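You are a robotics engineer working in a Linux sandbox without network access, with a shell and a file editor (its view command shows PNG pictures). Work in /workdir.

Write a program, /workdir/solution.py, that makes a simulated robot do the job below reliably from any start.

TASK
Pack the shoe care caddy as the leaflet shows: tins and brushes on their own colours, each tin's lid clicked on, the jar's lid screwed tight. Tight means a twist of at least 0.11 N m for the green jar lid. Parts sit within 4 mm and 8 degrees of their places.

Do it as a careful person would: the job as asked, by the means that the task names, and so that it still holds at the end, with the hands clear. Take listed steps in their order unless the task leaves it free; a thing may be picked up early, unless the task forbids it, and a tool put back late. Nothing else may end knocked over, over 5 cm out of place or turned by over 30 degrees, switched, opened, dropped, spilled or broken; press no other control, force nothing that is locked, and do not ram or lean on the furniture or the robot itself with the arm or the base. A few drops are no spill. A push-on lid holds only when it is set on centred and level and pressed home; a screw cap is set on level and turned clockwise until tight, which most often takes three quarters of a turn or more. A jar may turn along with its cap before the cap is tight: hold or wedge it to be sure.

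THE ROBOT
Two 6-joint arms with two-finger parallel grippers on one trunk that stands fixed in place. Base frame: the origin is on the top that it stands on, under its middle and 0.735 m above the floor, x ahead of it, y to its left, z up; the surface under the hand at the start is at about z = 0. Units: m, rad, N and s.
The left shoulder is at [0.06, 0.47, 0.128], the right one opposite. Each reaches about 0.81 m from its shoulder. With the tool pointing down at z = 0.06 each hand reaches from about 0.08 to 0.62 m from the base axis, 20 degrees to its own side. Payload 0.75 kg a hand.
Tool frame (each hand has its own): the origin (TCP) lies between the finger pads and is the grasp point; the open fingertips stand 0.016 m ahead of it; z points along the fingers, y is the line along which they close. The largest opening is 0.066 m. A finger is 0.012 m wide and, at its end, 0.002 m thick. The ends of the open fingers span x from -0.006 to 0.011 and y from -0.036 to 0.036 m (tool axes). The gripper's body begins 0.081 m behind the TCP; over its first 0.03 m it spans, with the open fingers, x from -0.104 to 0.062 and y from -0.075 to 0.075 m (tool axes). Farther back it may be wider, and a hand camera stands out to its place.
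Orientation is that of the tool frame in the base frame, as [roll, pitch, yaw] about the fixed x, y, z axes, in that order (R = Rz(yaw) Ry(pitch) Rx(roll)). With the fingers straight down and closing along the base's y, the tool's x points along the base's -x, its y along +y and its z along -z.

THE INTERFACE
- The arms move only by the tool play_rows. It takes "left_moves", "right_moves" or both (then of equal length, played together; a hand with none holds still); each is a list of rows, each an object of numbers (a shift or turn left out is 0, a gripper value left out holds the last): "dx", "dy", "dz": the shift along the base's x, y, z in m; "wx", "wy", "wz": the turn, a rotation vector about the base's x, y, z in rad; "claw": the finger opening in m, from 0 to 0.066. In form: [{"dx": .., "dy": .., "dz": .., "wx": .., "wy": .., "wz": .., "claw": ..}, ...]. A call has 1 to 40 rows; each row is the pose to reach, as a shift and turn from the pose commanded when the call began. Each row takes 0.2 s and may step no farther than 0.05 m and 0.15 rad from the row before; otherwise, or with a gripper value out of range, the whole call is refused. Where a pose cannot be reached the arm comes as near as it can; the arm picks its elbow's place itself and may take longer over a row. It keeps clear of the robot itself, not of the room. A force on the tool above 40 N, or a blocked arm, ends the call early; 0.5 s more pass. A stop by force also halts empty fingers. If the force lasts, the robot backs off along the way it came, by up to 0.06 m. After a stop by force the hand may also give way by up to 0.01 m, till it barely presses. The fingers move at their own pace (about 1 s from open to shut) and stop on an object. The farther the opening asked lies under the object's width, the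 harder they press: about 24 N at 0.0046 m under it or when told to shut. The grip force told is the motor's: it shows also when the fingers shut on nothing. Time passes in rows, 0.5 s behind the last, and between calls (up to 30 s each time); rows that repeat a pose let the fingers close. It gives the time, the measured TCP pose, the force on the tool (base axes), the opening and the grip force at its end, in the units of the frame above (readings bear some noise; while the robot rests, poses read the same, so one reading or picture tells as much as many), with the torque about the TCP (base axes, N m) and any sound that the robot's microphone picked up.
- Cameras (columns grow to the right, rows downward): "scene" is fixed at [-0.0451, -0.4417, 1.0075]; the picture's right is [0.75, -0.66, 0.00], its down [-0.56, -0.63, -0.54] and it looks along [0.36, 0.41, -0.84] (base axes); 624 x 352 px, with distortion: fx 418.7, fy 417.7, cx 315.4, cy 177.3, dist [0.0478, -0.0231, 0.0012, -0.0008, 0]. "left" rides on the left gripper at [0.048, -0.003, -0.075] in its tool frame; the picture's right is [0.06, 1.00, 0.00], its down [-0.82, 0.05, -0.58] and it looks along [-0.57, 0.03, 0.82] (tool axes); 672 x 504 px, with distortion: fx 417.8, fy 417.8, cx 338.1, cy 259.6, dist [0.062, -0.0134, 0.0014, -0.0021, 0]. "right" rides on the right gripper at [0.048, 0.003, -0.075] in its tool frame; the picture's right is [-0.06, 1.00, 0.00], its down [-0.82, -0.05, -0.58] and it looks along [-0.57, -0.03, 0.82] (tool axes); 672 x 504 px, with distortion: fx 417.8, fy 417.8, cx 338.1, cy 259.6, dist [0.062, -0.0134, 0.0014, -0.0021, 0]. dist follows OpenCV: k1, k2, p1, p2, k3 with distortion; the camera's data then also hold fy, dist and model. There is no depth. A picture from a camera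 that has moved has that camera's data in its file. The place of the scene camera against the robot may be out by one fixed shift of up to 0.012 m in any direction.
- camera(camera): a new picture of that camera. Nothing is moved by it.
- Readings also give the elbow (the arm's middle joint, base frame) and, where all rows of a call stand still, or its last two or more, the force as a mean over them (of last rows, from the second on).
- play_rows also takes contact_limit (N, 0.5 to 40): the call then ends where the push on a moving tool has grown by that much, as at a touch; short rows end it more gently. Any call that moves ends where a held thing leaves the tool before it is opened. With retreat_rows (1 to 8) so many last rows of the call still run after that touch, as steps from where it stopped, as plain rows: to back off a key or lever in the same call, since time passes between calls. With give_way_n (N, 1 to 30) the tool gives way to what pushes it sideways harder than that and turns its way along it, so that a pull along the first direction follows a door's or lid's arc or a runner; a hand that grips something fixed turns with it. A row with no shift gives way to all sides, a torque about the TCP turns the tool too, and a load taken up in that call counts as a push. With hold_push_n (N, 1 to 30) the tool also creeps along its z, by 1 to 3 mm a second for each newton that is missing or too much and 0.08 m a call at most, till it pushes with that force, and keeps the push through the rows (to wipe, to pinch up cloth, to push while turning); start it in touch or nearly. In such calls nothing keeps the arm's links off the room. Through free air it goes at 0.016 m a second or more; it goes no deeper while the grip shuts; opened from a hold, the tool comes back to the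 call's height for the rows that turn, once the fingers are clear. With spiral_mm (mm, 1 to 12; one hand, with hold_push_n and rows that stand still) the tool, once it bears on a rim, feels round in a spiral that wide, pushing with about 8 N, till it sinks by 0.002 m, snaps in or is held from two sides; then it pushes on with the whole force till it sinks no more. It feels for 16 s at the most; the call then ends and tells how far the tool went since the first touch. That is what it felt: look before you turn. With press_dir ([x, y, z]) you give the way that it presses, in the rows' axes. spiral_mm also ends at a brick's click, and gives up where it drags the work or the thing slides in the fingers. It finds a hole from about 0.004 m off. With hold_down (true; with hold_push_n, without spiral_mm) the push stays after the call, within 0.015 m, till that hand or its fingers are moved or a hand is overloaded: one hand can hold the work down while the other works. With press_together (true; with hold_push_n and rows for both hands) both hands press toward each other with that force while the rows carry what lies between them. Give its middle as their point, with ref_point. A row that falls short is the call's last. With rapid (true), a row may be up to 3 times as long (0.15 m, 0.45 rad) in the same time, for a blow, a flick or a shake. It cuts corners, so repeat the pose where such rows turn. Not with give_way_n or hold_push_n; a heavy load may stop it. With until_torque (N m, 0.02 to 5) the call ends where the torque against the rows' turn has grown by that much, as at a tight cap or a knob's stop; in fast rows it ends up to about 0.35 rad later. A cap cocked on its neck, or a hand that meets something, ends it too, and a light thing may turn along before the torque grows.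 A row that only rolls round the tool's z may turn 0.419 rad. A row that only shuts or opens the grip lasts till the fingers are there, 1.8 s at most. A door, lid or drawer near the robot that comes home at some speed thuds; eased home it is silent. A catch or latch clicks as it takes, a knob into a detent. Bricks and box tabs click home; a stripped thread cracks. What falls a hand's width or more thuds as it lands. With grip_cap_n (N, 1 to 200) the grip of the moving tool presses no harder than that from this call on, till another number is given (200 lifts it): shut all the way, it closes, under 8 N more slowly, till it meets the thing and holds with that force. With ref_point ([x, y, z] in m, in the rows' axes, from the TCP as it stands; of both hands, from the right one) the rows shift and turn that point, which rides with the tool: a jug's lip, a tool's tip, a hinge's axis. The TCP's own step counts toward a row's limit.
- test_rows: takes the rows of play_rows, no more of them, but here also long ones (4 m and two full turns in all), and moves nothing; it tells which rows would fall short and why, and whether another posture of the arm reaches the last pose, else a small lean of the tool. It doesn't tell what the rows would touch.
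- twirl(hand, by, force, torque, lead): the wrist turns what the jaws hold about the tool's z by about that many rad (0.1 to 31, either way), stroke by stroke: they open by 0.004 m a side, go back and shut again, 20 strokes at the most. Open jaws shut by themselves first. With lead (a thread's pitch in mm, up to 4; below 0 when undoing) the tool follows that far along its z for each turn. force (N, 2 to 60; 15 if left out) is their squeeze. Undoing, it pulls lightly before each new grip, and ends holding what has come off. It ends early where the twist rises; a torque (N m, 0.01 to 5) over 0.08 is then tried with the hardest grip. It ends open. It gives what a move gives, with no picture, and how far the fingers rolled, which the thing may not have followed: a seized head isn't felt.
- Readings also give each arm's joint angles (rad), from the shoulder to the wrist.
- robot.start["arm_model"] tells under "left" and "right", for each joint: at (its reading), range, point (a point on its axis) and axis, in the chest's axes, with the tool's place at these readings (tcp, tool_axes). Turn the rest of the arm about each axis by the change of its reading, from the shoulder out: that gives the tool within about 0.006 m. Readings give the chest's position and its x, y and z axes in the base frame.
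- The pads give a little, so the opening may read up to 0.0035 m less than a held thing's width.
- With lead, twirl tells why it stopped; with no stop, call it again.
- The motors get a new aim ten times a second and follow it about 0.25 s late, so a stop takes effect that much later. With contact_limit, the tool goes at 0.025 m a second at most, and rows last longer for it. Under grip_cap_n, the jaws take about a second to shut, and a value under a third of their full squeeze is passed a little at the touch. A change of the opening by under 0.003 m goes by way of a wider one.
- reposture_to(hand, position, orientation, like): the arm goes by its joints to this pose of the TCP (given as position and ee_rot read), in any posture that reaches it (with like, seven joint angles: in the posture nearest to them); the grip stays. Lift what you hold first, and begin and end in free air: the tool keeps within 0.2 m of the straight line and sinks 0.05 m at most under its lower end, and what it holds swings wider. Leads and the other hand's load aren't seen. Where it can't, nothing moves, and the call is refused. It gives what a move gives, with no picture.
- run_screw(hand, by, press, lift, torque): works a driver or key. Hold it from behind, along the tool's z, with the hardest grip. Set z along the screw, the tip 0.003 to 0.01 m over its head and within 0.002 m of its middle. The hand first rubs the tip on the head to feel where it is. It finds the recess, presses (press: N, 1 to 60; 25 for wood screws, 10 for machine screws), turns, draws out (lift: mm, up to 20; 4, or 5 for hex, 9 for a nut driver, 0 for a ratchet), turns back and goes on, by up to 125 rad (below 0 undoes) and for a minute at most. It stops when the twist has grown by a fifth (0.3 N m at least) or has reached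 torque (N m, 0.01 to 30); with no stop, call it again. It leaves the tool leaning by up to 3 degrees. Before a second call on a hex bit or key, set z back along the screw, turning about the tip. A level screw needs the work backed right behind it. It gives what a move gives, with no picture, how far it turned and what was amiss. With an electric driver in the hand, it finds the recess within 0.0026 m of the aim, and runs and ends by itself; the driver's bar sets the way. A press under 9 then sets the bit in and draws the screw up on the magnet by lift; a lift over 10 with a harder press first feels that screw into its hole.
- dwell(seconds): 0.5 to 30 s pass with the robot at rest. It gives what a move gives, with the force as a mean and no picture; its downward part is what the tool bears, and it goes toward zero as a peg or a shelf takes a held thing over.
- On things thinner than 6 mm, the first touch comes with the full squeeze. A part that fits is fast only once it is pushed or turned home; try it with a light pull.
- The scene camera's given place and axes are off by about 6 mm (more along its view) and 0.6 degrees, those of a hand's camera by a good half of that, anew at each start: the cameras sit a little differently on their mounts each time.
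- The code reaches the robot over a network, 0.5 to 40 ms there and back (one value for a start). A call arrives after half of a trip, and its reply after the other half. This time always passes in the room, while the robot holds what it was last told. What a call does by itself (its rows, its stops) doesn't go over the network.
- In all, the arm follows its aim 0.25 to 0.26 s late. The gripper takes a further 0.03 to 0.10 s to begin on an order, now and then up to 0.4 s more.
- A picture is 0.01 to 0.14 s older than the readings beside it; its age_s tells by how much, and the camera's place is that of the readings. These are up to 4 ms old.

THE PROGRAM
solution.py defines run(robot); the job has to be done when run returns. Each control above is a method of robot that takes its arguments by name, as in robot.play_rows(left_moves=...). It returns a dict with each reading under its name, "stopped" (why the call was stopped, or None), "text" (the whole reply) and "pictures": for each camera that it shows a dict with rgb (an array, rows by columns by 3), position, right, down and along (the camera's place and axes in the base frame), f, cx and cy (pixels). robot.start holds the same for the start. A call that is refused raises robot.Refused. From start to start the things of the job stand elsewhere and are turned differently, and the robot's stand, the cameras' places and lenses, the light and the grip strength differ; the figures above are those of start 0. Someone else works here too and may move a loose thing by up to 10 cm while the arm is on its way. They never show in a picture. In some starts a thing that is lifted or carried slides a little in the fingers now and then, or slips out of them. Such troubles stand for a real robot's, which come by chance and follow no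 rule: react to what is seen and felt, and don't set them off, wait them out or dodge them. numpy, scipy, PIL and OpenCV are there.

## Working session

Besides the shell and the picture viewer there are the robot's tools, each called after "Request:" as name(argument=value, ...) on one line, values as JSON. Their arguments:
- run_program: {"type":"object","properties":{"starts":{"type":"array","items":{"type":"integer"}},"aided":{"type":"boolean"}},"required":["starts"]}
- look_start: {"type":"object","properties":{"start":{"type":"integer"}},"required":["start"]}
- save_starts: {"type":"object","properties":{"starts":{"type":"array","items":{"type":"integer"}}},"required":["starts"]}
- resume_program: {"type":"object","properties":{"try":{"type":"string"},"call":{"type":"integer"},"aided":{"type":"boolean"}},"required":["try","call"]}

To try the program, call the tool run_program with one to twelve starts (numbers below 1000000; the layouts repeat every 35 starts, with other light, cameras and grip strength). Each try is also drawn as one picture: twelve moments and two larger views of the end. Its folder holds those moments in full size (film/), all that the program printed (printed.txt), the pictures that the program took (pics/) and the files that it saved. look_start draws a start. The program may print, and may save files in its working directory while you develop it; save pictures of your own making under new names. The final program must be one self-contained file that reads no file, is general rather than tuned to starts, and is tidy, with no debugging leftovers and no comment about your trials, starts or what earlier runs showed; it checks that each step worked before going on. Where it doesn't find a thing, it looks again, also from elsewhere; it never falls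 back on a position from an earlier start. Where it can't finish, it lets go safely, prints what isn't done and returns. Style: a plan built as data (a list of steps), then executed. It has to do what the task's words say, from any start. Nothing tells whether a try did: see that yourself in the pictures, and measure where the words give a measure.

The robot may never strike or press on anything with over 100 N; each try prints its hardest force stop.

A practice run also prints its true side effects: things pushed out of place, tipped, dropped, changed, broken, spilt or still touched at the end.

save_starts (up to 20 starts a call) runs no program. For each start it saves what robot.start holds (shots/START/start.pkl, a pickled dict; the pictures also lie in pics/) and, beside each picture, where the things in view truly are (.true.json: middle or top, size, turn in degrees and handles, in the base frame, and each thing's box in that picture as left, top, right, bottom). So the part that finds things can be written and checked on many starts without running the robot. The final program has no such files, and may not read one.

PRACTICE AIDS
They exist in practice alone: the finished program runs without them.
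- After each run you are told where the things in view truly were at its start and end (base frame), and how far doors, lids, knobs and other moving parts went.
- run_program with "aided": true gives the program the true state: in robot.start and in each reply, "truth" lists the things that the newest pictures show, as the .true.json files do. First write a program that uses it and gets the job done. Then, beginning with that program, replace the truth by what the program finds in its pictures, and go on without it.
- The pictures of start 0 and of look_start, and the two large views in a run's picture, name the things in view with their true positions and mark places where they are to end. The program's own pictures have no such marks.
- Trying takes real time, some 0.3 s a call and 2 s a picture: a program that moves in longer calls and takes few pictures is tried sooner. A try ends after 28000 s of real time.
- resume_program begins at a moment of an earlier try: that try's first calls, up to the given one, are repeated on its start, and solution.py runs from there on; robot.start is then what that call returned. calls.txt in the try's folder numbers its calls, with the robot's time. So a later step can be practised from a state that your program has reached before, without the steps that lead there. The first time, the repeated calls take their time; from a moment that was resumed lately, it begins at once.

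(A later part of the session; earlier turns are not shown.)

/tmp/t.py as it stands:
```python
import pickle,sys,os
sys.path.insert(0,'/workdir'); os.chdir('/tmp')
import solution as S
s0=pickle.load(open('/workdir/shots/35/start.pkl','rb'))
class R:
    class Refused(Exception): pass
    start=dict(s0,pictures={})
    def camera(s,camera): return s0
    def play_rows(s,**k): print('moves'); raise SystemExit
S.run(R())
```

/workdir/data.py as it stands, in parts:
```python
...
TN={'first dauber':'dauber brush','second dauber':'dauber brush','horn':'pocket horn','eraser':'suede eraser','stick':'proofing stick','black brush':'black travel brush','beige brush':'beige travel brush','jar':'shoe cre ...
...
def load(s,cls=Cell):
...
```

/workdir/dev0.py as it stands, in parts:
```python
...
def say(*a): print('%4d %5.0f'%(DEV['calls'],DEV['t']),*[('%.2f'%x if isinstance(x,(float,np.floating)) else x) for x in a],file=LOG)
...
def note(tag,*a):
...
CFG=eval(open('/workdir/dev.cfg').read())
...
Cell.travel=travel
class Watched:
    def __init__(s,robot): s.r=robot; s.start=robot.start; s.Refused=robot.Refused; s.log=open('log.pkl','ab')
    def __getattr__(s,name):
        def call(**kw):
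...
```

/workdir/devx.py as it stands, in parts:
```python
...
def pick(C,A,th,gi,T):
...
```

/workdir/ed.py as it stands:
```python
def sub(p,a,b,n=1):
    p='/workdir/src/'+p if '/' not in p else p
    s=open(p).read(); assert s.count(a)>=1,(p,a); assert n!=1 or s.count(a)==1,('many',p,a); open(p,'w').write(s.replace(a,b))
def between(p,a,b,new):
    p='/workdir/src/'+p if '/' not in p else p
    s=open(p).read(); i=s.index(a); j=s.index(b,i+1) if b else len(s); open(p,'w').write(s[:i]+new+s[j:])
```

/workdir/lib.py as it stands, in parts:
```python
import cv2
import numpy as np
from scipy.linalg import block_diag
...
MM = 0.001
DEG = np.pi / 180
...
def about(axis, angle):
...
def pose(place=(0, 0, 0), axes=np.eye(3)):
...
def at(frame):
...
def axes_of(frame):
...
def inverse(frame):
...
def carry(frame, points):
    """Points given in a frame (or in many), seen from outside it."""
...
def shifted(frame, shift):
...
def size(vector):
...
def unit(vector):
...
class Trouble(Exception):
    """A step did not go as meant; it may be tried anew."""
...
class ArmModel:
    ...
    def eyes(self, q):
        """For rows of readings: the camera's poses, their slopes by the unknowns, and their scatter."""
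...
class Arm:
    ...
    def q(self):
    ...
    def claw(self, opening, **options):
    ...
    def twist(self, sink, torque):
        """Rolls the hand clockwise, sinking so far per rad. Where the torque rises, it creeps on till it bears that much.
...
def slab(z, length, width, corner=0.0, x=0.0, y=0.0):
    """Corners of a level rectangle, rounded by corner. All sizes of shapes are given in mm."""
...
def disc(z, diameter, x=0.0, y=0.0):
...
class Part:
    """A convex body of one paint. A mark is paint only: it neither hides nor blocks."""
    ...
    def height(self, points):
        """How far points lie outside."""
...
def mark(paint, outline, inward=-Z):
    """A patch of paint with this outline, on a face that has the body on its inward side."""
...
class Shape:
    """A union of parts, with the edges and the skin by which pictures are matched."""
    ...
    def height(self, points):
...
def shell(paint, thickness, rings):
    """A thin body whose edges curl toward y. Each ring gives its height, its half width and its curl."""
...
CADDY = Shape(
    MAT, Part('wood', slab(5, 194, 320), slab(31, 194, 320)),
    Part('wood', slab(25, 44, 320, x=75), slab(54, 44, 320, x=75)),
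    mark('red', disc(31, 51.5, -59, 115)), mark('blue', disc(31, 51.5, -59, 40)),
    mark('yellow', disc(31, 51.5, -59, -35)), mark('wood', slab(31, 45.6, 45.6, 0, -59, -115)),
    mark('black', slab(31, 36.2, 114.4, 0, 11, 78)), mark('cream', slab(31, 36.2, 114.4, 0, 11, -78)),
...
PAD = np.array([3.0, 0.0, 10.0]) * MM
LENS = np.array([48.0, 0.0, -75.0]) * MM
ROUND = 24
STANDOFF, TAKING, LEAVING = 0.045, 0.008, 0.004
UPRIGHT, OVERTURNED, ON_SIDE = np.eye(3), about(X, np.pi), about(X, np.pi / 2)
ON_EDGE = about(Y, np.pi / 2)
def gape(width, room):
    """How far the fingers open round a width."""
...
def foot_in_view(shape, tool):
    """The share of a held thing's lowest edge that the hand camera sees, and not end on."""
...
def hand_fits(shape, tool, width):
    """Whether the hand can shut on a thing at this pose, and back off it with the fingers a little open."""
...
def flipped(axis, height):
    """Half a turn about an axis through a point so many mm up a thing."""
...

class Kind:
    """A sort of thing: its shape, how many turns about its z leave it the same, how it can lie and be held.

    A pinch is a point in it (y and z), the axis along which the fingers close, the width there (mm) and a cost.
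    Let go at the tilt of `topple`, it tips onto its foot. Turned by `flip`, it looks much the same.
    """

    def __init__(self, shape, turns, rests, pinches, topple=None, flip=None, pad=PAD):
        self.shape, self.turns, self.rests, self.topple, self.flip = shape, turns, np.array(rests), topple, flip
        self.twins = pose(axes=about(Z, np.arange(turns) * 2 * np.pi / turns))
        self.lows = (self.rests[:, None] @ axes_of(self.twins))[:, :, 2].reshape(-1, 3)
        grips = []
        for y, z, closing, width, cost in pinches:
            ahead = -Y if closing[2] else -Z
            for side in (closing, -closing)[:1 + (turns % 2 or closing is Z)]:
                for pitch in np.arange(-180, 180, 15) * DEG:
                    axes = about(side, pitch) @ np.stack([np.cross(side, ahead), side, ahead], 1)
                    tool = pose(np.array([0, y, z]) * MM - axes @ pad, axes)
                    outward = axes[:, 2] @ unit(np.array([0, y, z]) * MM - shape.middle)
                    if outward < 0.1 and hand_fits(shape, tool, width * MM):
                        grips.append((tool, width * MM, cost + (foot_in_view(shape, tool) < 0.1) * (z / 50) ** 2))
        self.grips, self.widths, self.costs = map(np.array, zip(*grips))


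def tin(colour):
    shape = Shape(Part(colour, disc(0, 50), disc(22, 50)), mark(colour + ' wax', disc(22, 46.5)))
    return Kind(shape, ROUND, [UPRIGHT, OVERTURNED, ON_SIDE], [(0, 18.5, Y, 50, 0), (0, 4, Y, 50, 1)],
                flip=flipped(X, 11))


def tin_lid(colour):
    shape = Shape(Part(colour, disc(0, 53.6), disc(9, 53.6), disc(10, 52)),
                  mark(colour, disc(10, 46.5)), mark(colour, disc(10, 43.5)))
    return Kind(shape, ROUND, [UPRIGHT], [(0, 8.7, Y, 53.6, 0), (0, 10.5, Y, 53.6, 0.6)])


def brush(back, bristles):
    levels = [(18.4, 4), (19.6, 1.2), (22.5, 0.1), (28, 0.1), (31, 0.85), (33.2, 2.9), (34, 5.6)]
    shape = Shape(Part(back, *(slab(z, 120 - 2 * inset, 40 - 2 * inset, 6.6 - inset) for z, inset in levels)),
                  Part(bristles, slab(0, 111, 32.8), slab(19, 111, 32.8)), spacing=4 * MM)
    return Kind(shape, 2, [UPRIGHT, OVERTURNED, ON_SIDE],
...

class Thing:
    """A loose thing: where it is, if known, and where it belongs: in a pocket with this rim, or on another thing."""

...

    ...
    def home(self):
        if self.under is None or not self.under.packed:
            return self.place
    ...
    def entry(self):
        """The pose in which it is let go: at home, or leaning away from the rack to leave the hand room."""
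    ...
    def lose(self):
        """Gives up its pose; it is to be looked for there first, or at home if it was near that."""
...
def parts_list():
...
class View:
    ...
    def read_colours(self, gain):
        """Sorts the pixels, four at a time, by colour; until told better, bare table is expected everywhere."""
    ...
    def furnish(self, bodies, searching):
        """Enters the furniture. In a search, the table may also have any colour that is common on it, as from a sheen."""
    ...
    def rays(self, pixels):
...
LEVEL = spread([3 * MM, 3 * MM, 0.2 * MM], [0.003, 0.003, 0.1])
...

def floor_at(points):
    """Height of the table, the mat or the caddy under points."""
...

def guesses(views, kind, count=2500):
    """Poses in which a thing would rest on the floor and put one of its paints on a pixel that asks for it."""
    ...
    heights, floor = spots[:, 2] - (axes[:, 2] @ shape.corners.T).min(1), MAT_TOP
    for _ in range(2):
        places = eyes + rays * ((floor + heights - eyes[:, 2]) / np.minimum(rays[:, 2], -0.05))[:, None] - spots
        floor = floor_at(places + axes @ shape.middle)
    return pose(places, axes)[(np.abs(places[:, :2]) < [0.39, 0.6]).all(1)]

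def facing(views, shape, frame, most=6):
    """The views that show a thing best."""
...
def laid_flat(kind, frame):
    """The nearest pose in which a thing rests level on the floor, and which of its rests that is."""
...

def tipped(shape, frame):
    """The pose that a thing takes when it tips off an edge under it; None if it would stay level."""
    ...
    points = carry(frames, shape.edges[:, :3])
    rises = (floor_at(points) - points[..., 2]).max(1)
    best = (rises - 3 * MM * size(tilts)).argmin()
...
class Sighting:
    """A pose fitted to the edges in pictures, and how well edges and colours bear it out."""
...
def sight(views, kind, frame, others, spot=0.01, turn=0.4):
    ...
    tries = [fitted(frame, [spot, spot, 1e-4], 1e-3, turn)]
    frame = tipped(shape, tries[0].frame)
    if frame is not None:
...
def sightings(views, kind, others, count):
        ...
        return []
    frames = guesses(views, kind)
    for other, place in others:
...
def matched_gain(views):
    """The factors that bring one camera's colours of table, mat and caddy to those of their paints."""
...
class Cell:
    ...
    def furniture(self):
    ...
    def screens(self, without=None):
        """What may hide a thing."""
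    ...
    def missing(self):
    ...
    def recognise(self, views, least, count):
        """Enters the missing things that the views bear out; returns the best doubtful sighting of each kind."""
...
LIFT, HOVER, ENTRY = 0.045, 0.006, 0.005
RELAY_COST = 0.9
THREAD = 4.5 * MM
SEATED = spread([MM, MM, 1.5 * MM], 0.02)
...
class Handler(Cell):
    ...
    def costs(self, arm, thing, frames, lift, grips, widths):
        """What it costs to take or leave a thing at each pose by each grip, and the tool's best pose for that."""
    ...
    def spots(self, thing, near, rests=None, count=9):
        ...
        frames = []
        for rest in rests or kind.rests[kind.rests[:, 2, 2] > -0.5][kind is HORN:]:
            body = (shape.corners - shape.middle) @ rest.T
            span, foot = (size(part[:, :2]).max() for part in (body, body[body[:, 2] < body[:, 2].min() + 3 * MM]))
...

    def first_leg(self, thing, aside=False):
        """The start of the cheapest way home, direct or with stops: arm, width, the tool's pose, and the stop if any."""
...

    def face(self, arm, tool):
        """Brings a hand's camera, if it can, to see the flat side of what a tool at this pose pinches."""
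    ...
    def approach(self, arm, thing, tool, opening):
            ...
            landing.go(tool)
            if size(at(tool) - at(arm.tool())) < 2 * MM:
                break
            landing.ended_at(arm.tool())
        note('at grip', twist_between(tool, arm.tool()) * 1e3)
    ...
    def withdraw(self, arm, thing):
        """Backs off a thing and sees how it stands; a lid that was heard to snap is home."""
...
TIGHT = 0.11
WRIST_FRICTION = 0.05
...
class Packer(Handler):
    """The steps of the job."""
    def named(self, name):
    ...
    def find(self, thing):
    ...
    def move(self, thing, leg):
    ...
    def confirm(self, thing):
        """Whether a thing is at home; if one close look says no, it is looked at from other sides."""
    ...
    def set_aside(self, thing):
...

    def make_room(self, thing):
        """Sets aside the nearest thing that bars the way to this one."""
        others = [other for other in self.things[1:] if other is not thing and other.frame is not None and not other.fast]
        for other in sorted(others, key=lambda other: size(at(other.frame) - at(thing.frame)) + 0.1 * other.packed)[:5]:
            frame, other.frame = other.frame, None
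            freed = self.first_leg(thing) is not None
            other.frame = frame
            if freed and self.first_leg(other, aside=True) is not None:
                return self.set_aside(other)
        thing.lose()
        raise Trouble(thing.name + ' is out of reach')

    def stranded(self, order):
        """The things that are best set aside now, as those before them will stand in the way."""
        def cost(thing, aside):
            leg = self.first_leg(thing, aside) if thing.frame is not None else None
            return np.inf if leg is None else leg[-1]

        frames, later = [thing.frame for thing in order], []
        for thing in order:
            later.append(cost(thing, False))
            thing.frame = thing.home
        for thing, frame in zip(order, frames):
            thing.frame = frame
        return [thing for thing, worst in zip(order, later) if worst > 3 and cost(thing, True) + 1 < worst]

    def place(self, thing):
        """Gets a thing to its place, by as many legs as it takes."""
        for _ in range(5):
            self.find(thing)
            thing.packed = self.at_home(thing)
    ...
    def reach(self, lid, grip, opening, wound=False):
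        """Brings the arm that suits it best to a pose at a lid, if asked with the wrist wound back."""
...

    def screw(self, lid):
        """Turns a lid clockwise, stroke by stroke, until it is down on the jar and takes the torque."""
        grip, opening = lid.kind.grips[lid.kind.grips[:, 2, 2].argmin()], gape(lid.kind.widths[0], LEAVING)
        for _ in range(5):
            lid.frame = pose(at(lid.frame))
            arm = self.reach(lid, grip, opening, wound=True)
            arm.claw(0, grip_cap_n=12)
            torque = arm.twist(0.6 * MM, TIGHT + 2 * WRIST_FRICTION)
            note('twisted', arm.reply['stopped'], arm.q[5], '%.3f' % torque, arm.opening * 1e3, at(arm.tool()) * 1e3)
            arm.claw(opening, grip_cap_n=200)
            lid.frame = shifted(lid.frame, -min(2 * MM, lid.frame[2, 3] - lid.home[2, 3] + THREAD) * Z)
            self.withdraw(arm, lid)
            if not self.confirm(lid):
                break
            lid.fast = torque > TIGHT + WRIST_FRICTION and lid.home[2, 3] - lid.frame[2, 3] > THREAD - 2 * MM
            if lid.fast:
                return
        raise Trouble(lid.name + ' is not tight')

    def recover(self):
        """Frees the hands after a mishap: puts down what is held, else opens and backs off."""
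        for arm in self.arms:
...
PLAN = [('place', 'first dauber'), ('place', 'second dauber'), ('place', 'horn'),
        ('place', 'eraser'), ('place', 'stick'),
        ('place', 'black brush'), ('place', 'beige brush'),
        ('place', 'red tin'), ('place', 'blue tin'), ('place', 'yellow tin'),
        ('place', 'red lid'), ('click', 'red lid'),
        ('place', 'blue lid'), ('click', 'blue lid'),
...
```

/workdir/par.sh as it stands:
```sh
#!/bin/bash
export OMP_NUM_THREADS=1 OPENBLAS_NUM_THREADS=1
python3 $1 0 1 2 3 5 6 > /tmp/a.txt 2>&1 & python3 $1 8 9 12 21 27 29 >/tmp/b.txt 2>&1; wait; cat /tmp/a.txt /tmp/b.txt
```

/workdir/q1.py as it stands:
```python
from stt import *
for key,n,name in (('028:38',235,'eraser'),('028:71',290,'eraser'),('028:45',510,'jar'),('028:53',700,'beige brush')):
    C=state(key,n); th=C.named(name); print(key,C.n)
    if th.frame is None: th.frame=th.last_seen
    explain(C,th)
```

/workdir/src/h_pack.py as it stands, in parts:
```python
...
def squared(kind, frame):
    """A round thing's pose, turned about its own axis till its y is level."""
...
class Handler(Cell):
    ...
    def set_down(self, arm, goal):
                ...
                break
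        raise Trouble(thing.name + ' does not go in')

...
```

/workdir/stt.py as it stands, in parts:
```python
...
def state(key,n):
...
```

```bash
cd /workdir && mkdir -p bak/c10a && cp -r src dev0.py bak/c10a/ && for d in runs/021* runs/023* runs/028*; do echo "$(basename $d): $(grep -E 'twisted' $d/notes.txt | sed -E 's/^ *[0-9]+ +[0-9]+ twisted //; s/stopped in row.*(torque|twist|force)[^0-9]*/ST /' | awk '{n=NF; for(i=1;i<=NF;i++) if($i ~ /^\[/){k=i;break}; printf "(%s q%s T%s z%s) ", ($1=="None"?"-":"S"), $(k-3),$(k-2),$NF}' | tr -d ']')"; done | grep '(' | cut -c1-170; grep -A45 "STEP screw" runs/023_start41/notes.txt | sed 's/  */ /g' | cut -c1-150 | grep -v STOPPED | tail -22
```

```text
021_start35: (- q2.71 T0.000 z77.2) (- q1.76 T0.253 z79.1) 
021_start37: (- q2.72 T0.000 z76.6) (- q1.41 T0.244 z81.4) 
021_start40: (- q2.65 T0.000 z77.2) (- q1.32 T0.213 z81.6) 
021_start47: (- q2.68 T0.080 z76.3) (- q1.76 T0.248 z76.9) 
021_start51: (- q2.73 T0.000 z79.1) (- q1.65 T0.247 z77.4) 
021_start56: (- q2.74 T0.000 z77.1) (- q1.46 T0.220 z77.6) 
021_start61: (- q2.16 T0.031 z76.1) (- q1.93 T0.218 z76.5) 
021_start64: (- q2.73 T0.000 z77.6) (- q1.81 T0.285 z) (- q-2.59 T0.248 z79.1) 
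023_start38: (- q2.55 T0.000 z76.1) (- q1.73 T0.288 z76.6) 
023_start39: (- q2.53 T0.000 z76.1) (- q1.69 T0.238 z) 
023_start41: (- q2.54 T0.219 z77.3) 
023_start43: (- q2.53 T0.000 z77.3) (- q1.75 T0.285 z77.5) 
023_start44: (- q2.52 T0.000 z75.7) (- q1.83 T0.231 z77.8) 
023_start49: (- q2.55 T0.000 z80.2) (- q1.66 T0.235 z78.8) 
023_start50: (- q2.54 T0.000 z76.1) (- q1.88 T0.214 z80.1) 
023_start52: (- q2.54 T0.000 z) (- q1.84 T0.242 z80.3) 
023_start71: (- q2.54 T0.000 z78.1) (- q1.66 T0.284 z79.9) 
023_start99: (- q2.50 T0.000 z) (- q2.25 T0.235 z78.6) 
028_start38: (- q2.51 T0.000 z77.4) (- q1.33 T0.224 z77.7) 
028_start48: (- q2.54 T0.000 z77.5) (- q1.48 T0.269 z) 
028_start53: (- q2.89 T0.119 z75.9) (- q1.65 T0.216 z78.2) 
 476 1240 creep 2372.00 2395.00 0.089
 477 1242 creep 2393.00 2420.00 0.119
 478 1243 creep 2416.00 2445.00 0.161
 479 1244 creep 2438.00 2470.00 0.139
 480 1246 creep 2468.00 2495.00 0.109
 481 1247 creep 2489.00 2520.00 0.182
 482 1248 creep 2513.00 2545.00 0.198
 483 1250 creep 2539.00 2570.00 0.219
 483 1250 twisted None 2.54 0.219 39.10 [ -58.4 -115. 77.3]
 486 1254 refit p138 jar lid cad 0.96 sh 0.82 od 2.59 move [ 1.8 -0.5 0.6 -3.1 20.2 -0.5] err [ 0.3 0.8 -0.7] tilt 1/0
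 497 1280 review p139 first dauber cad 0.86 sh 0.87 od -0.10 move [ 0.7 0. -0.3 2.3 -12.3 -0. ] err [0.4 0.5 0.5] tilt 0/0
 497 1280 review p140 second dauber cad 0.90 sh 0.74 od -0.12 move [-0.5 -0.5 0. -4.4 8.2 -1.5] err [-0.2 0.1 -0.1] tilt 0/0
 497 1280 review p141 horn cad 0.90 sh 0.75 od 0.05 move [ -0.5 -0.3 0.3 -12.1 0.8 6.7] err [0.7 0.7 0.1] tilt 1/0
 497 1280 review p142 eraser cad 0.86 sh 0.86 od -0.11 move [ 0.2 -0.1 0.3 1.1 -5.2 -1.1] err [1. 0.8 0.4] tilt 1/0
 497 1280 review p143 stick cad 0.86 sh 0.89 od -0.34 move [-0.1 0.2 -1. -6.7 1.2 3.9] err [-0.2 0.9 -0. ] tilt 0/0
 497 1280 review p144 black brush cad 0.90 sh 0.84 od -1.09 move [ 1.4 0.6 -0.6 2.5 -19.3 -0.7] err [0.7 0. 0.3] tilt 1/0
 497 1280 review p145 beige brush cad 0.86 sh 0.89 od -0.03 move [-0.2 -0.3 1. -9.7 9.7 -4.2] err [0.2 0.8 1.2] tilt 1/0
 497 1280 review p146 jar lid cad 0.85 sh 0.71 od -0.06 move [ 0.1 -0.2 0.7 -9.8 -31.4 -2. ] err [0.2 0.7 0. ] tilt 2/0
 497 1280 review p147 red lid cad 0.92 sh 0.87 od -0.13 move [-1.1 -0.4 -1.4 -4.3 3.2 0.1] err [0.2 0. 0.1] tilt 0/0
 497 1280 review p148 blue lid cad 0.92 sh 0.86 od -0.25 move [ 0.1 -0. -0.3 -10.6 -6.9 4.1] err [ 1. -0.1 0.2] tilt 1/0
 497 1280 review p149 yellow lid cad 0.85 sh 0.77 od 0.10 move [ 0.2 -1.2 -0.4 -3.7 4.3 -0.9] err [ 0.5 -0.1 1.1] tilt 0/0
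 498 1284 END cpu 100.36
```

```bash
cd /workdir && cat > e1.py <<'E'
from ed import *
# ---- kinds
between('d_models.py','class Kind:','class Thing:','''class Kind:
    """A sort of thing: its shape, how many turns about its z leave it the same, how it can lie and be held.

    A pinch is a point in it (x, y and z, each one value or several), the axis along which the fingers close, the
    width there (mm) and a cost. Let go at a tilt of `topples`, it tips onto its foot. Turned by `flip`, it looks
    much the same.
    """

    def __init__(self, shape, turns, rests, pinches, topples=(), flip=None, pad=PAD):
        self.shape, self.turns, self.rests, self.topples, self.flip = shape, turns, np.array(rests), topples, flip
        self.twins = pose(axes=about(Z, np.arange(turns) * 2 * np.pi / turns))
        self.lows = (self.rests[:, None] @ axes_of(self.twins))[:, :, 2].reshape(-1, 3)
        grips = []
        for *values, closing, width, cost in pinches:
            ahead, sides = -Y if closing[2] else -Z, (closing, -closing)[:1 + (turns % 2 or closing is Z)]
            points = np.reshape(np.meshgrid(*values), (3, -1)).T * MM
            for point, side, pitch in product(points, sides, np.arange(-180, 180, 15) * DEG):
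                axes = about(side, pitch) @ np.stack([np.cross(side, ahead), side, ahead], 1)
                tool = pose(point - axes @ pad, axes)
                outward = axes[:, 2] @ unit(point - shape.middle)
                if (outward < 0.1 or cost >= SPARE) and hand_fits(shape, tool, width * MM):
                    grips.append((tool, width * MM, cost + (foot_in_view(shape, tool) < 0.1) * (point[2] / 0.05) ** 2))
        self.grips, self.widths, self.costs = map(np.array, zip(*grips))
        self.usual = np.array([pinch[-1] < SPARE for pinch in grips])


def tin(colour):
    shape = Shape(Part(colour, disc(0, 50), disc(22, 50)), mark(colour + ' wax', disc(22, 46.5)))
    return Kind(shape, ROUND, [UPRIGHT, OVERTURNED, ON_SIDE],
                [(0, 0, 18.5, Y, 50, 0), (0, 0, 4, Y, 50, 1), (0, 0, 11, Y, 50, SPARE), (0, 14, 11, Z, 22, SPARE)],
                flip=flipped(X, 11))


def tin_lid(colour):
    shape = Shape(Part(colour, disc(0, 53.6), disc(9, 53.6), disc(10, 52)),
                  mark(colour, disc(10, 46.5)), mark(colour, disc(10, 43.5)), mark(colour, disc(0, 50.6), Z))
    return Kind(shape, ROUND, [UPRIGHT, OVERTURNED, ON_SIDE],
                [(0, 0, 8.7, Y, 53.6, 0), (0, 0, 10.5, Y, 53.6, 0.6), (0, 0, (-0.5, 1.3, 5), Y, 53.6, SPARE)],
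                flip=flipped(X, 5))


def brush(back, bristles):
    levels = [(18.4, 4), (19.6, 1.2), (22.5, 0.1), (28, 0.1), (31, 0.85), (33.2, 2.9), (34, 5.6)]
    shape = Shape(Part(back, *(slab(z, 120 - 2 * inset, 40 - 2 * inset, 6.6 - inset) for z, inset in levels)),
                  Part(bristles, slab(0, 111, 32.8), slab(19, 111, 32.8)), spacing=4 * MM)
    return Kind(shape, 2, [UPRIGHT, OVERTURNED, ON_SIDE],
                [(0, 0, 27, Y, 40, 0), (0, 0, 10, Y, 33, 1), (0, 12, 17, Z, 34, 1), ((-36, 36), 0, 27, Y, 40, SPARE),
                 ((-36, 0, 36), 0, 4, Y, 33, SPARE), ((-36, 36), 12, 17, Z, 34, SPARE)],
                [about(X, 28 * DEG), about(Y, 40 * DEG), about(Y, 52 * DEG)])


LABEL = np.array([[22, y, z] for y in (-17, 17) for z in (12.7, 32.7)])
JAR = Kind(Shape(Part('white', *(slab(z, 44 - 2 * inset, 44 - 2 * inset, 4 - inset)
                                 for z, inset in ((0, 3.3), (1, 1), (3.5, 0), (34.5, 0), (36.7, 1), (37.7, 3.2)))),
                 Part('white', disc(30, 34), disc(48.2, 34), disc(49, 32.4)),
                 *(mark('label', LABEL @ about(Z, k * np.pi / 2).T, about(Z, k * np.pi / 2) @ -X) for k in range(4))),
           4, [UPRIGHT, OVERTURNED, ON_SIDE],
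           [(0, 0, 26, Y, 44, 0), (0, 0, 12, Y, 44, 1), ((-12, 0, 12), 0, (4, 32), Y, 44, SPARE)]
           + [(0, 0, 47, about(Z, k * np.pi / 8) @ Y, 34, 0.6) for k in range(4)])
JAR_LID = Kind(Shape(Part('green', disc(0, 41), disc(14, 41)), mark('green', disc(0, 36), Z)), ROUND,
               [UPRIGHT, OVERTURNED, ON_SIDE], [(0, 0, 10, Y, 41, 0), (0, 0, (3, 7), Y, 41, SPARE)], flip=flipped(X, 7), pad=PAD * Z)
STICK = Kind(Shape(Part('teal', disc(0, 26), disc(51, 26)), Part('white', disc(51, 26), disc(76, 26), disc(78, 22.8))),
             ROUND, [UPRIGHT, ON_SIDE], [(0, 0, 58, Y, 26, 0), (0, 0, (10, 36, 70), Y, 26, SPARE)])
ERASER = Kind(Shape(Part('grey', *(slab(z, 40 - 2 * inset, 20 - 2 * inset, 2 - inset)
                                   for z, inset in ((0, 1.4), (0.6, 0.4), (2, 0), (56, 0), (57.4, 0.4), (58, 1.4)))),
                    Part('purple', slab(16, 40.4, 20.4, 1.5), slab(52, 40.4, 20.4, 1.5))),
              2, [UPRIGHT, ON_SIDE, ON_EDGE],
              [(0, 0, 46, Y, 20, 0), (0, 0, 46, X, 40, 0.1), ((-11, 11), 0, (9, 29, 49), Y, 20, SPARE),
               (0, (-6, 6), (9, 29, 49), X, 40, SPARE), (0, 6, 29, Z, 58, SPARE)], flip=flipped(X, 34))
DAUBER = Kind(Shape(Part('beech', disc(0, 12), disc(0.6, 13), disc(71, 13)),
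                    Part('beech', disc(70.2, 12.7), disc(78, 23), disc(85, 23)),
                    Part('bristle', disc(85, 20.2), disc(102.2, 26), disc(104, 8))),
              ROUND, [UPRIGHT, about(X, 86.4 * DEG)],
              [(0, 0, 52.5, Y, 13, 0), (0, 0, 97, Y, 25, 0.1), (0, 0, (10, 31), Y, 13, SPARE), (0, 0, 81.5, Y, 23, SPARE)])
HORN = Kind(shell('orange', 3, [(0, 11.3, 1), (40, 11.6, 1.2), (54.5, 13, 2.2), (72, 16.5, 3.9), (85, 19, 5.5),
                                (105.4, 19, 5.3), (116.2, 13.8, 2.7), (120, 7, 0.5)]),
            1, [UPRIGHT, about(X, 89 * DEG), about(X, -87.3 * DEG)],
            [(0, 0, 100, Y, 6, 0), (0, 2, 92, X, 38, 2), (0, 7.5, 92, X, 38, 2.5), (0, -7.5, 52, X, 25.5, 3),
             (0, 0, (12, 32), X, 23, SPARE), (0, -1, 12, Y, 4, SPARE)], flip=flipped(Z, 0))
BLOCK = Kind(Shape(Part('beech', slab(0, 45, 165), slab(30, 45, 165)), mark('hole', disc(30, 14.3, y=55)),
                   mark('hole', disc(30, 14.3)), mark('hole', slab(30, 7.4, 24.8, y=-55)), spacing=5 * MM),
             1, [UPRIGHT], [(0, 0, 25, X, 45, 0)])


''')
sub('d_models.py',"        self.usual = np.array([pinch[-1] < SPARE for pinch in grips])\n","")
sub('d_models.py',"""                    grips.append((tool, width * MM, cost + (foot_in_view(shape, tool) < 0.1) * (point[2] / 0.05) ** 2))
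        self.grips, self.widths, self.costs = map""","""                    blind = (foot_in_view(shape, tool) < 0.1) * (point[2] / 0.05) ** 2
                    grips.append((tool, width * MM, cost + blind, cost < SPARE))
        self.grips, self.widths, self.costs, self.usual = map""")
sub('d_models.py',"ROUND = 24\n","ROUND = 24\nSPARE = 3.5  # the cost of a pinch that is kept for things that lie awkwardly\n")
sub('a_math.py','import cv2\n','from itertools import product\n\nimport cv2\n')
sub('d_models.py',"if self.under is None or not self.under.packed:","if self.under is None or not self.under.packed or self.under.frame is None:")
# ---- planner
between('h_pack.py','    def first_leg(self','    def face(self','''    def taken(self, thing):
        """Whether something else lies in a thing's place."""
        body = carry(thing.home, thing.shape.skin)
        return any(other.shape.height(carry(inverse(other.frame), body)).min() < -3 * MM for other in self.things
                   if other.frame is not None and other not in (thing, thing.under) and other.under is not thing)

    def prices(self, thing, frames, lift, pick, room=TAKING):
        """Costs and tool poses for the picked grips, first by the left arm and then by the right."""
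        kind = thing.kind
        parts = [self.costs(arm, thing, frames, lift, kind.grips[pick], gape(kind.widths[pick], room)) for arm in self.arms]
        return np.hstack([cost + kind.costs[pick] for cost, _ in parts]), np.hstack([tools for _, tools in parts])

    def first_leg(self, thing, aside=False):
        """The start of the cheapest way home by the usual grips or, if that is poor, by any grip that can be had."""
        usual = thing.kind.usual
        leg = self.leg_by(thing, aside, usual)
        if leg is None or leg[-1] > 2 * SPARE:
            take = self.prices(thing, thing.frame[None], LIFT, usual | True)[0].reshape(2, -1).min(0)
            take[usual] = np.inf
            leg = self.leg_by(thing, aside, usual | np.isfinite(take) & (take <= np.sort(take)[:40][-1]))
        return leg

    def leg_by(self, thing, aside, pick):
        """Plans a way home, direct or with stops; returns the first arm, width, tool pose and stop, and the whole cost."""
        kind, place = thing.kind, at(thing.frame)
        (take,), (tools,) = self.prices(thing, thing.frame[None], LIFT, pick)
        if np.isinf(take.min()) or not aside and self.taken(thing):
            return None
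        (leave,), _ = self.prices(thing, thing.entry[None], thing.depth + 0.012, pick, LEAVING)
        direct, stops = leave + (np.inf if aside else 0), [None] * len(take)
        if kind.topples and thing.frame[2, 2] < 0.5:
            tips = shifted(self.spots(thing, place, kind.topples), 8 * MM * Z)
            if len(tips):
                tipping = self.prices(thing, tips, LIFT, pick, LEAVING)[0] + TOPPLE_COST
                stops = [tips[tip] if tipping[tip, grip] < direct[grip] else None for grip, tip in enumerate(tipping.argmin(0))]
                direct, leave = np.minimum(direct, tipping.min(0)), np.minimum(leave, tipping.min(0))
        spots = self.spots(thing, place) if (take + direct).min() > RELAY_COST + 0.4 else []
        spots = spots[size(at(spots) - place) > 0.1] if aside else spots
        if len(spots):
            stay = self.prices(thing, spots, LIFT, pick)[0]
            onward = leave = np.minimum(leave, 20) if aside else leave
            for _ in range(3):
                via = stay + (stay + onward).min(1, keepdims=True) + RELAY_COST
                onward = np.minimum(leave, via.min(0))
            stops = [spots[spot] if via[spot, grip] < direct[grip] else stops[grip] for grip, spot in enumerate(via.argmin(0))]
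            direct = np.minimum(direct, via.min(0))
        grip, total = (take + direct).argmin(), (take + direct).min()
        if np.isinf(total):
            return None
        return self.arms[grip // pick.sum()], kind.widths[pick][grip % pick.sum()], tools[grip], stops[grip], total

''')
sub('h_pack.py',"RELAY_COST = 0.9\n","RELAY_COST, TOPPLE_COST = 0.9, 6\n")
sub('h_pack.py',"""        for rest in rests or kind.rests[kind.rests[:, 2, 2] > -0.5][kind is HORN:]:
""","""        overturned = thing.frame is None or thing.frame[2, 2] < -0.5
        for rest in rests or kind.rests[(kind.rests[:, 2, 2] > -0.5) | overturned][kind is HORN:]:
""")
sub('h_pack.py',"""            if size(at(tool) - at(arm.tool())) < 2 * MM:
                break
""","""            if not 2 * MM < size(at(tool) - at(arm.tool())) < 8 * MM:
                break
""")
# ---- job
between('i_job.py','    def make_room(self','    def stranded(self','''    def make_room(self, thing):
        """Finds the fewest near things that bar the way to this one, and sets one of them aside."""
        covered = [other.under for other in self.things if other.packed]
        others = [other for other in self.things[1:] if other.frame is not None and other not in covered + [thing]
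                  and not (other.fast and other.kind is JAR_LID)]
        others.sort(key=lambda other: min(size(at(other.frame) - at(frame)) for frame in (thing.frame, thing.home)))
        frames = {other: other.frame for other in sorted(others[:7], key=lambda other: not other.packed)[::-1]}
        barring = []
        for other in frames:
            other.frame = None
        freed = self.first_leg(thing) is not None
        for other in reversed(frames):
            other.frame = frames[other]
            if freed and self.first_leg(thing) is None:
                other.frame = None
                barring.append(other)
        for other in barring:
            other.frame = frames[other]
        for other in barring:
            if self.first_leg(other, aside=True) is not None:
                return self.set_aside(other)
        thing.lose()
        raise Trouble(thing.name + ' is out of reach')

''')
sub('i_job.py',"""        others = [other for other in self.things[1:] if other.frame is not None and other not in covered + [thing]
                  and not (other.fast and other.kind is JAR_LID)]
""","""        others = [other for other in self.things[1:] if other.frame is not None and not other.fast and other not in covered + [thing]]
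""")
sub('i_job.py',"frames = {other: other.frame for other in sorted(others[:7], key=lambda other: not other.packed)[::-1]}\n        barring = []","frames, barring = {other: other.frame for other in sorted(others[:7], key=lambda other: other.packed)}, []")
sub('i_job.py',"        for _ in range(5):\n            self.find(thing)","        for _ in range(7):\n            self.find(thing)")
between('i_job.py','    def screw(self','    def recover(self','''    def screw(self, lid):
        """Turns a lid clockwise, stroke by stroke, until it is down on the jar and has taken the torque twice running."""
        grips, opening = lid.kind.grips[lid.kind.usual], gape(lid.kind.widths[0], TAKING)
        torque = 0
        for _ in range(6):
            lid.frame = pose(at(lid.frame))
            arm = self.reach(lid, grips[grips[:, 2, 2].argmin()], opening, wound=True)
            arm.claw(0, grip_cap_n=12)
            before, torque = torque, arm.twist(0.6 * MM, TIGHT + 2 * WRIST_FRICTION)
            note('twisted', arm.reply['stopped'], arm.q[5], '%.3f' % torque, arm.opening * 1e3, at(arm.tool()) * 1e3)
            arm.claw(opening, grip_cap_n=200)
            lid.frame = shifted(lid.frame, -min(2 * MM, lid.frame[2, 3] - lid.home[2, 3] + THREAD) * Z)
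            self.withdraw(arm, lid)
            if not self.confirm(lid):
                break
            lid.fast = min(before, torque) > TIGHT + WRIST_FRICTION and lid.home[2, 3] - lid.frame[2, 3] > THREAD - 2 * MM
            if lid.fast:
                return
        raise Trouble(lid.name + ' is not tight')

''')
# ---- floors
between('f_find.py','def floor_at(','def guesses(','''def floor_at(points, bodies=()):
    """Height of the table, the mat, the caddy or the top of one of these bodies under points."""
    floor = np.zeros(points.shape[:-1])
    for part in CADDY.solids:
        low, high = part.corners.min(0), part.corners.max(0)
        floor = np.maximum(floor, high[2] * ((points > low) & (points < high))[..., :2].all(-1))
    for shape, frame in bodies:
        corners = carry(frame, shape.corners)
        low, high = corners.min(0), corners.max(0)
        over = ((points > low) & (points < high))[..., :2].all(-1) & (high[2] > floor) & (high[2] < 0.07)
        over[over] = shape.height(carry(inverse(frame), points[over] * [1, 1, 0] + (high[2] - 4 * MM) * Z)) < 0
        floor[over] = high[2]
    return floor


''')
sub('f_find.py',"def guesses(views, kind, count=2500):","def guesses(views, kind, bodies, count=2500):")
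sub('f_find.py',"""    for _ in range(2):
        places = eyes + rays * ((floor + heights - eyes[:, 2]) / np.minimum(rays[:, 2], -0.05))[:, None] - spots
        floor = floor_at(places + axes @ shape.middle)
""","""    perched = dice.random(count) < 0.25 * bool(bodies)
    floor = np.where(perched, 0.04, floor)
    for _ in range(3):
        places = eyes + rays * ((floor + heights - eyes[:, 2]) / np.minimum(rays[:, 2], -0.05))[:, None] - spots
        floor = np.where(perched, *(floor_at(places + axes @ shape.middle, some) for some in (bodies, ())))
""")
sub('f_find.py',"frames = guesses(views, kind)","frames = guesses(views, kind, others[2:])")
sub('f_find.py',"def tipped(shape, frame):","def tipped(shape, frame, bodies):")
sub('f_find.py',"rises = (floor_at(points) - points[..., 2]).max(1)","rises = (floor_at(points, bodies) - points[..., 2]).max(1)")
sub('f_find.py',"frame = tipped(shape, tries[0].frame)","frame = tipped(shape, tries[0].frame, others[2:])")
E
python3 e1.py && ./build.sh dev0.py && time python3 -c "
import lib
for t in lib.parts_list(): print(t.name,len(t.kind.grips),t.kind.usual.sum())" && time OMP_NUM_THREADS=1 python3 q1.py
```

```text
block 16 16
first dauber 82 21
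second dauber 82 21
horn 219 104
eraser 362 26
stick 85 13
black brush 202 52
beige brush 202 52
jar 214 70
jar lid 61 13
red tin 98 26
red lid 98 26
blue tin 98 26
blue lid 98 26
yellow tin 98 26
yellow lid 98 26
028:38 231
eraser [ 55.5 -34.9  60.2] x [-19.7  73.2 -65.2] z [-85.4 -45.5 -25.2]
  takes [(np.int64(18), np.float64(0.4)), (np.int64(15), np.float64(0.3))]
  leg ('right', np.float64(0.058), False, np.float64(12.5))
  alone [(np.int64(21), np.float64(0.4)), (np.int64(15), np.float64(0.3))] ('right', np.float64(0.058), False, np.float64(11.1))
028:71 289
eraser [-204.6  -76.3    8.5] x [-81.9 -57.3   1.2] z [ 57.3 -81.9   1. ]
  takes [(np.int64(22), np.float64(0.2)), (np.int64(36), np.float64(0.2))]
  leg ('right', np.float64(0.058), False, np.float64(12.3))
  alone [(np.int64(22), np.float64(0.2)), (np.int64(36), np.float64(0.2))] ('right', np.float64(0.04), False, np.float64(10.9))
028:45 510
jar [158.3  39.1  56.8] x [-83.9  54.3  -0.1] z [   0.    -0.1 -100. ]
  takes [(np.int64(0), np.float64(inf)), (np.int64(0), np.float64(inf))]
  leg None
  alone [(np.int64(24), np.float64(0.1)), (np.int64(12), np.float64(0.3))] ('right', np.float64(0.044), False, np.float64(7.4))
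028:53 698
beige brush [ -19.2 -202.6   42.7] x [ 92.2 -38.7  -0.4] z [  -0.7   -0.6 -100. ]
  takes [(np.int64(0), np.float64(inf)), (np.int64(32), np.float64(0.0))]
  leg ('right', np.float64(0.033), False, np.float64(11.6))
  alone [(np.int64(0), np.float64(inf)), (np.int64(33), np.float64(0.0))] ('right', np.float64(0.033), False, np.float64(11.6))
real	0m2.916s
user	0m3.278s
sys	0m0.083s

real	0m17.561s
user	0m16.350s
sys	0m1.204s
```

```bash
cd /workdir && cat f11.py; cat data.py | head -60; ls runs/028_start48 | grep -v -E '^p[0-9]|^state'; ls runs/028_start48/pics | head -5; ls runs/028_start48/pics | wc -l
```

```text
from data import *
import time
for s in map(int,sys.argv[1:]):
    C=load(s); t0=time.time(); txt=''
    for A in C.arms:
        own=[V for V in C.views if V.side==A.side]; A.gain=matched_gain(own)
        for V in own:
            V.read_colours(A.gain)
            V.furnish(C.furniture(),True)
    for least,count in((1.05,3),(.9,4),(.75,6)): d=C.recognise(C.views,least,count)
    for th in C.things:
        if th.frame is None: continue
        m=carry(th.frame,th.shape.middle[None])[0]; t=min([t for t in C.truth if t['name']==TN[th.name]],key=lambda t:size(m-t['c'])); e=size(m-t['c'])*1e3; tl=np.arccos(th.frame[2,2].clip(-1,1))/DEG
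        if e>2.5 or abs(tl-t['tilt'])>4: txt+=' | %s e%.0f tilt %.0f/%d'%(th.name,e,tl,t['tilt'])
    print(s,'time %.0f'%(time.time()-t0),'missing',[t.name for t in C.missing()],['%.2f'%g.merit for g in d],txt,flush=True)
    pickle.dump([(t.name if 'dauber' not in t.name else 'first dauber',t.frame) for t in C.things if t.frame is not None],open('/tmp/poses%d.pkl'%s,'wb'))
    h=C.things[3]
    if h.frame is not None:
        F=h.frame; h.frame=None
        for A in C.arms:
          for V in C.views:
            V.read_colours(V.arm.gain if hasattr(V,'arm') else [a for a in C.arms if a.side==V.side][0].gain)
        vs=facing(C.views,h.shape,F); out=[]
        for G in (F,F@pose(axes=about(Z,np.pi))):
            g=Sighting(vs,h.shape,G,spread(3*MM,.06),C.screens()); out.append('%.0f sh %.2f'%(g.frame[0,1],g.share))
        print('   horn',out)
import pickle,cv2,numpy as np,sys,json
import lib
from lib import *
np.set_printoptions(linewidth=200,suppress=True,precision=1)
STARTS=[0,1,2,3,5,6,8,9,12,21,27,29]
TN={'first dauber':'dauber brush','second dauber':'dauber brush','horn':'pocket horn','eraser':'suede eraser','stick':'proofing stick','black brush':'black travel brush','beige brush':'beige travel brush','jar':'shoe cream jar','jar lid':'green jar lid','block':'drying block'}
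for c in('red','blue','yellow'): TN[c+' tin']=c+' wax tin'; TN[c+' lid']=c+' wax lid'
def setq(A,q):
    z=np.zeros(7); z[REAL_JOINTS]=q*A.mirror; A.reply=dict(A.reply,**{A.side+'_joint angles':z})
def pic(d,c):
    p=dict(d['pictures'][c]); p['rgb']=cv2.imdecode(np.frombuffer(p['png'],np.uint8),1)[...,::-1].copy(); return p
def load(s,cls=Cell):
    D=f'runs/011_start{s}/'; log=pickle.load(open(D+'log.pkl','rb')); sv=pickle.load(open(D+'survey.pkl','rb'))
    class R: start=dict(log[0],pictures={c:pic(log[0],c) for c in log[0]['pictures']})
    C=cls(R()); C.views=[]; by={A.side:A for A in C.arms}
    for A,e in zip(C.arms,sv['errors']): A.model.errors=e
    for v in sv['views']:
        A=by[v['side']]; exp=A.model.expect(v['q'])[0]; V=View(pic(log[v['i']],A.side),v['eye'] if v['share']>.75 else exp); V.side=A.side; V.miss=twist_between(exp,V.eye); V.share=v['share']; V.q,V.oq=v['q'],v['oq']
        T=V.eye@inverse(A.model.mount); V.block([carry(T,(c+Y*.033)*[1,k,1]) for c in FINGER for k in(1,-1)]); A.gain=v['gain']; V.read_colours(A.gain); C.views.append(V)
    for A in C.arms:
        px=[[],[],[]]; vs=[V for V in C.views if V.side==A.side]
        for V in vs:
            lab=np.zeros(V.cells.shape,int)
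            for S in (TABLE,LEAFLET,CADDY):
                p,f=V.expect(S,np.eye(4)); lab[f]=p[f]
            for k in range(3): px[k].append(V.colours[(lab==k+1)&V.usable&(V.depth<.55)][::7])
        A.gain=np.exp(np.mean([np.log(np.array(c)/np.median(np.vstack(p),0)) for c,p in zip([(205,197,175),(130,139,138),(148,100,62)],px)],0))
        for V in vs: V.read_colours(A.gain)
    L,R=C.arms; off=(L.shoulder-L.model.base+R.shoulder-R.model.base)/2
    C.off=np.array([min((.358,.308),key=lambda x:abs(x-off[0])),min((.042,-.008),key=lambda x:abs(x-off[1])),0]); T={}
    for d in log:
        for t in d.get('truth') or []: T[t['name'],tuple(t['centre'])]=dict(t,c=np.array(t['centre'])-C.off)
    C.truth=list(T.values()); C.bodies=C.furniture
    return C
calls.txt
film
film.png
log.pkl
notes.txt
pics
printed.txt
solution.py
views.pkl
000_left.json
000_left.png
000_right.json
000_right.png
000_scene.json
870
```

```bash
cd /workdir && cat > f12.py <<'E'
from data import *
import time
for s in map(int,sys.argv[1:]):
    C=load(s); t0=time.time(); txt=''
    for A in C.arms:
        own=[V for V in C.views if V.side==A.side]; A.gain=matched_gain(own)
        for V in own:
            V.read_colours(A.gain)
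            V.furnish(C.furniture(),True)
    for least,count in((1.05,3),(.9,4),(.75,6)): d=C.recognise(C.views,least,count)
    for th in C.things:
        if th.frame is None: continue
        m=carry(th.frame,th.shape.middle[None])[0]; t=min([t for t in C.truth if t['name']==TN[th.name]],key=lambda t:size(m-t['c'])); e=size(m-t['c'])*1e3; tl=np.arccos(th.frame[2,2].clip(-1,1))/DEG
        if e>2.5 or abs(tl-t['tilt'])>4: txt+=' | %s e%.0f tilt %.0f/%d'%(th.name,e,tl,t['tilt'])
    for h in C.things:
      if 'lid' in h.name and h.frame is not None:
        vs=facing(C.views,h.shape,h.frame); F=laid_flat(h.kind,h.frame if h.frame[2,2]>0 else h.frame@h.kind.flip)
        txt+=' %s:'%h.name[0]+'/'.join('%.2f'%Sighting(vs,h.shape,G,LEVEL,C.screens(h)).share for G in (F,F@h.kind.flip))
    print(s,'time %.0f'%(time.time()-t0),'missing',[t.name for t in C.missing()],['%.2f'%g.merit for g in d],txt,flush=True)
E
time ./par.sh f12.py
```

```text
0 time 23 missing [] []  j:0.77/0.53 r:0.83/0.70 b:0.89/0.71 y:0.49/0.55
1 time 23 missing [] []  j:0.60/0.43 r:0.96/0.68 b:0.88/0.71 y:0.88/0.62
2 time 24 missing [] []  | red lid e1 tilt 163/16 j:0.81/0.55 r:0.47/0.50 b:0.88/0.68 y:0.72/0.58
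3 time 28 missing [] []  | yellow lid e1 tilt 165/15 j:0.80/0.52 r:0.50/0.50 b:0.86/0.58 y:0.47/0.49
5 time 26 missing [] []  | black brush e16 tilt 0/0 j:0.84/0.57 r:0.82/0.69 b:0.51/0.48 y:0.70/0.79
6 time 23 missing [] []  | jar lid e2 tilt 6/0 j:0.82/0.58 r:0.92/0.72 b:0.89/0.67 y:0.58/0.56
8 time 23 missing [] []  | red tin e4 tilt 1/0 | blue tin e3 tilt 0/0 | yellow lid e1 tilt 180/0 j:0.48/0.39 r:0.53/0.49 b:0.57/0.54 y:0.88/0.62
9 time 20 missing [] []  j:0.78/0.56 r:0.83/0.81 b:0.90/0.66 y:0.74/0.58
12 time 19 missing [] []  | jar lid e8 tilt 0/0 j:0.62/0.48 r:0.78/0.65 b:0.56/0.56 y:0.81/0.67
21 time 20 missing [] []  | blue lid e2 tilt 9/14 j:0.69/0.57 r:0.92/0.63 b:0.56/0.61 y:0.52/0.50
27 time 18 missing [] []  | red lid e0 tilt 162/17 j:0.81/0.56 r:0.62/0.65 b:0.59/0.53 y:0.86/0.65
29 time 19 missing [] []  | blue lid e2 tilt 7/12 j:0.73/0.57 r:0.55/0.51 b:0.66/0.63 y:0.83/0.59
real	2m40.218s
user	4m32.905s
sys	0m5.848s
```

```bash
cd /workdir && cat > e1.py <<'E'
from ed import *
sub('d_models.py',"""    return Kind(shape, ROUND, [UPRIGHT, OVERTURNED, ON_SIDE],
                [(0, 0, 8.7, Y, 53.6, 0), (0, 0, 10.5, Y, 53.6, 0.6), (0, 0, (-0.5, 1.3, 5), Y, 53.6, SPARE)],
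                flip=flipped(X, 5))""","""    return Kind(shape, ROUND, [UPRIGHT, ON_SIDE],
                [(0, 0, 8.7, Y, 53.6, 0), (0, 0, 10.5, Y, 53.6, 0.6), (0, 0, (-0.5, 1.3, 5), Y, 53.6, SPARE)])""")
sub('d_models.py',"[UPRIGHT, OVERTURNED, ON_SIDE], [(0, 0, 10, Y, 41, 0), (0, 0, (3, 7), Y, 41, SPARE)], flip=flipped(X, 7), pad=PAD * Z)","[UPRIGHT, ON_SIDE], [(0, 0, 10, Y, 41, 0), (0, 0, (3, 7), Y, 41, SPARE)], pad=PAD * Z)")
sub('d_models.py',"(0, 6, 29, Z, 58, SPARE)","(0, 6, 29, Z, 58, SPARE + 1)")
sub('h_pack.py',"""        raise Trouble(thing.name + ' does not go in')""","""        if thing.under is not None:  # a lid looks the same upside down, but then it does not go on
            arm.grip = arm.grip @ flipped(X, thing.shape.middle[2] / MM)
        raise Trouble(thing.name + ' does not go in')""")
sub('./dev0.py',"class Watched:","""_place=Packer.place
def place(self,thing):
    done=DEV.setdefault('turned',[])
    if thing.name in CFG.get('overturn',()) and thing.name not in done:
        done.append(thing.name); self.find(thing); say('OVERTURN',thing.name)
        if thing.under is not None: thing.frame=thing.frame@flipped(X,thing.shape.middle[2]/MM)
        else:
            k=thing.kind; pick=k.usual|True; tips=shifted(self.spots(thing,at(thing.frame),[about(Y,130*DEG),about(Y,140*DEG)]),8*MM*Z)
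            (take,),(tools,)=self.prices(thing,thing.frame[None],LIFT,pick); c=self.prices(thing,tips,LIFT,pick,LEAVING)[0]+take; i,g=np.unravel_index(c.argmin(),c.shape)
            if np.isfinite(c.min()): self.move(thing,(self.arms[g//len(pick)],k.widths[g%len(pick)],tools[g],tips[i],c.min()))
    _place(self,thing)
Packer.place=place
if CFG.get('only'): PLAN=[s for s in PLAN if s[1] in CFG['only']]
class Watched:""")
E
python3 e1.py && ./build.sh dev0.py && cat > q3.py <<'E'
from stt import *
C=state('028:48',170)
for name in ('red lid','blue lid','jar lid','red tin','jar','black brush','beige brush'):
    th=C.named(name); F=th.frame; th.frame=F@flipped(X,th.shape.middle[2]/MM)
    if th.under: U=th.under.frame; th.under.frame=th.under.home; th.under.packed=True
    out=[]; t0=time.time()
    for k in range(4):
        th.frame=squared(th.kind,th.frame); p=C.first_leg(th)
        if p is None: out.append('NONE'); break
        A,w,T,stop,c=p; out.append('%s c%.1f lean%.0f -> %s'%(A.side,c,np.arccos(-T[2,2])/DEG,'home' if stop is None else '%s z%.2f'%(at(stop)*1e3,stop[2,2])))
        if stop is None or 0.1<stop[2,2]<.95: break
        th.frame=stop
    print(name,at(F)*1e3,'%.0fs'%(time.time()-t0),out); th.frame=F
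    if th.under: th.under.frame=U; th.under.packed=False
E
OMP_NUM_THREADS=1 python3 q3.py
```

```text
red lid [ -3.  438.6   8.4] 4s ['left c11.9 lean45 -> [-184.3   62.5   26.8] z0.00', 'left c1.9 lean45 -> home']
blue lid [-152.5  189.2    7.7] 4s ['left c11.4 lean44 -> [-184.3   62.5   26.8] z0.00', 'left c1.9 lean30 -> home']
jar lid [-39.3 194.5   7.9] 2s ['left c12.3 lean45 -> [-187.    60.    20.5] z0.00', 'left c2.0 lean30 -> home']
red tin [ 89.2 408.5   8.3] 6s ['left c6.6 lean45 -> [-191.   60.   25.] z0.00', 'left c2.0 lean30 -> home']Traceback (most recent call last):
  File "/workdir/q3.py", line 4, in <module>
    th=C.named(name); F=th.frame; th.frame=F@flipped(X,th.shape.middle[2]/MM)
                                           ~^~~~~~~~~~~~~~~~~~~~~~~~~~~~~~~~~
ValueError: matmul: Input operand 0 does not have enough dimensions (has 0, gufunc core with signature (n?,k),(k,m?)->(n?,m?) requires 1)
```

```bash
cd /workdir && sed -i "s/('red lid','blue lid','jar lid','red tin','jar',/(/" q3.py && OMP_NUM_THREADS=1 python3 q3.py; echo "dict(only=['black brush','beige brush','red tin','red lid','jar','jar lid'],overturn=['black brush','beige brush','red lid','jar lid'])" > dev.cfg; python3 /tmp/t.py
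```

```text
black brush [-165.8 -293.4    5.6] 8s ['right c14.9 lean8 -> [-225. -280.   34.] z-1.00', 'left c12.0 lean45 -> [-281.6   86.7   51.7] z0.62']
beige brush [ 153.2 -294.4    8.1] 7s ['right c15.7 lean15 -> [-270.  100.   34.] z-1.00', 'left c11.8 lean45 -> [-281.6   86.7   51.7] z0.62']
moves
```

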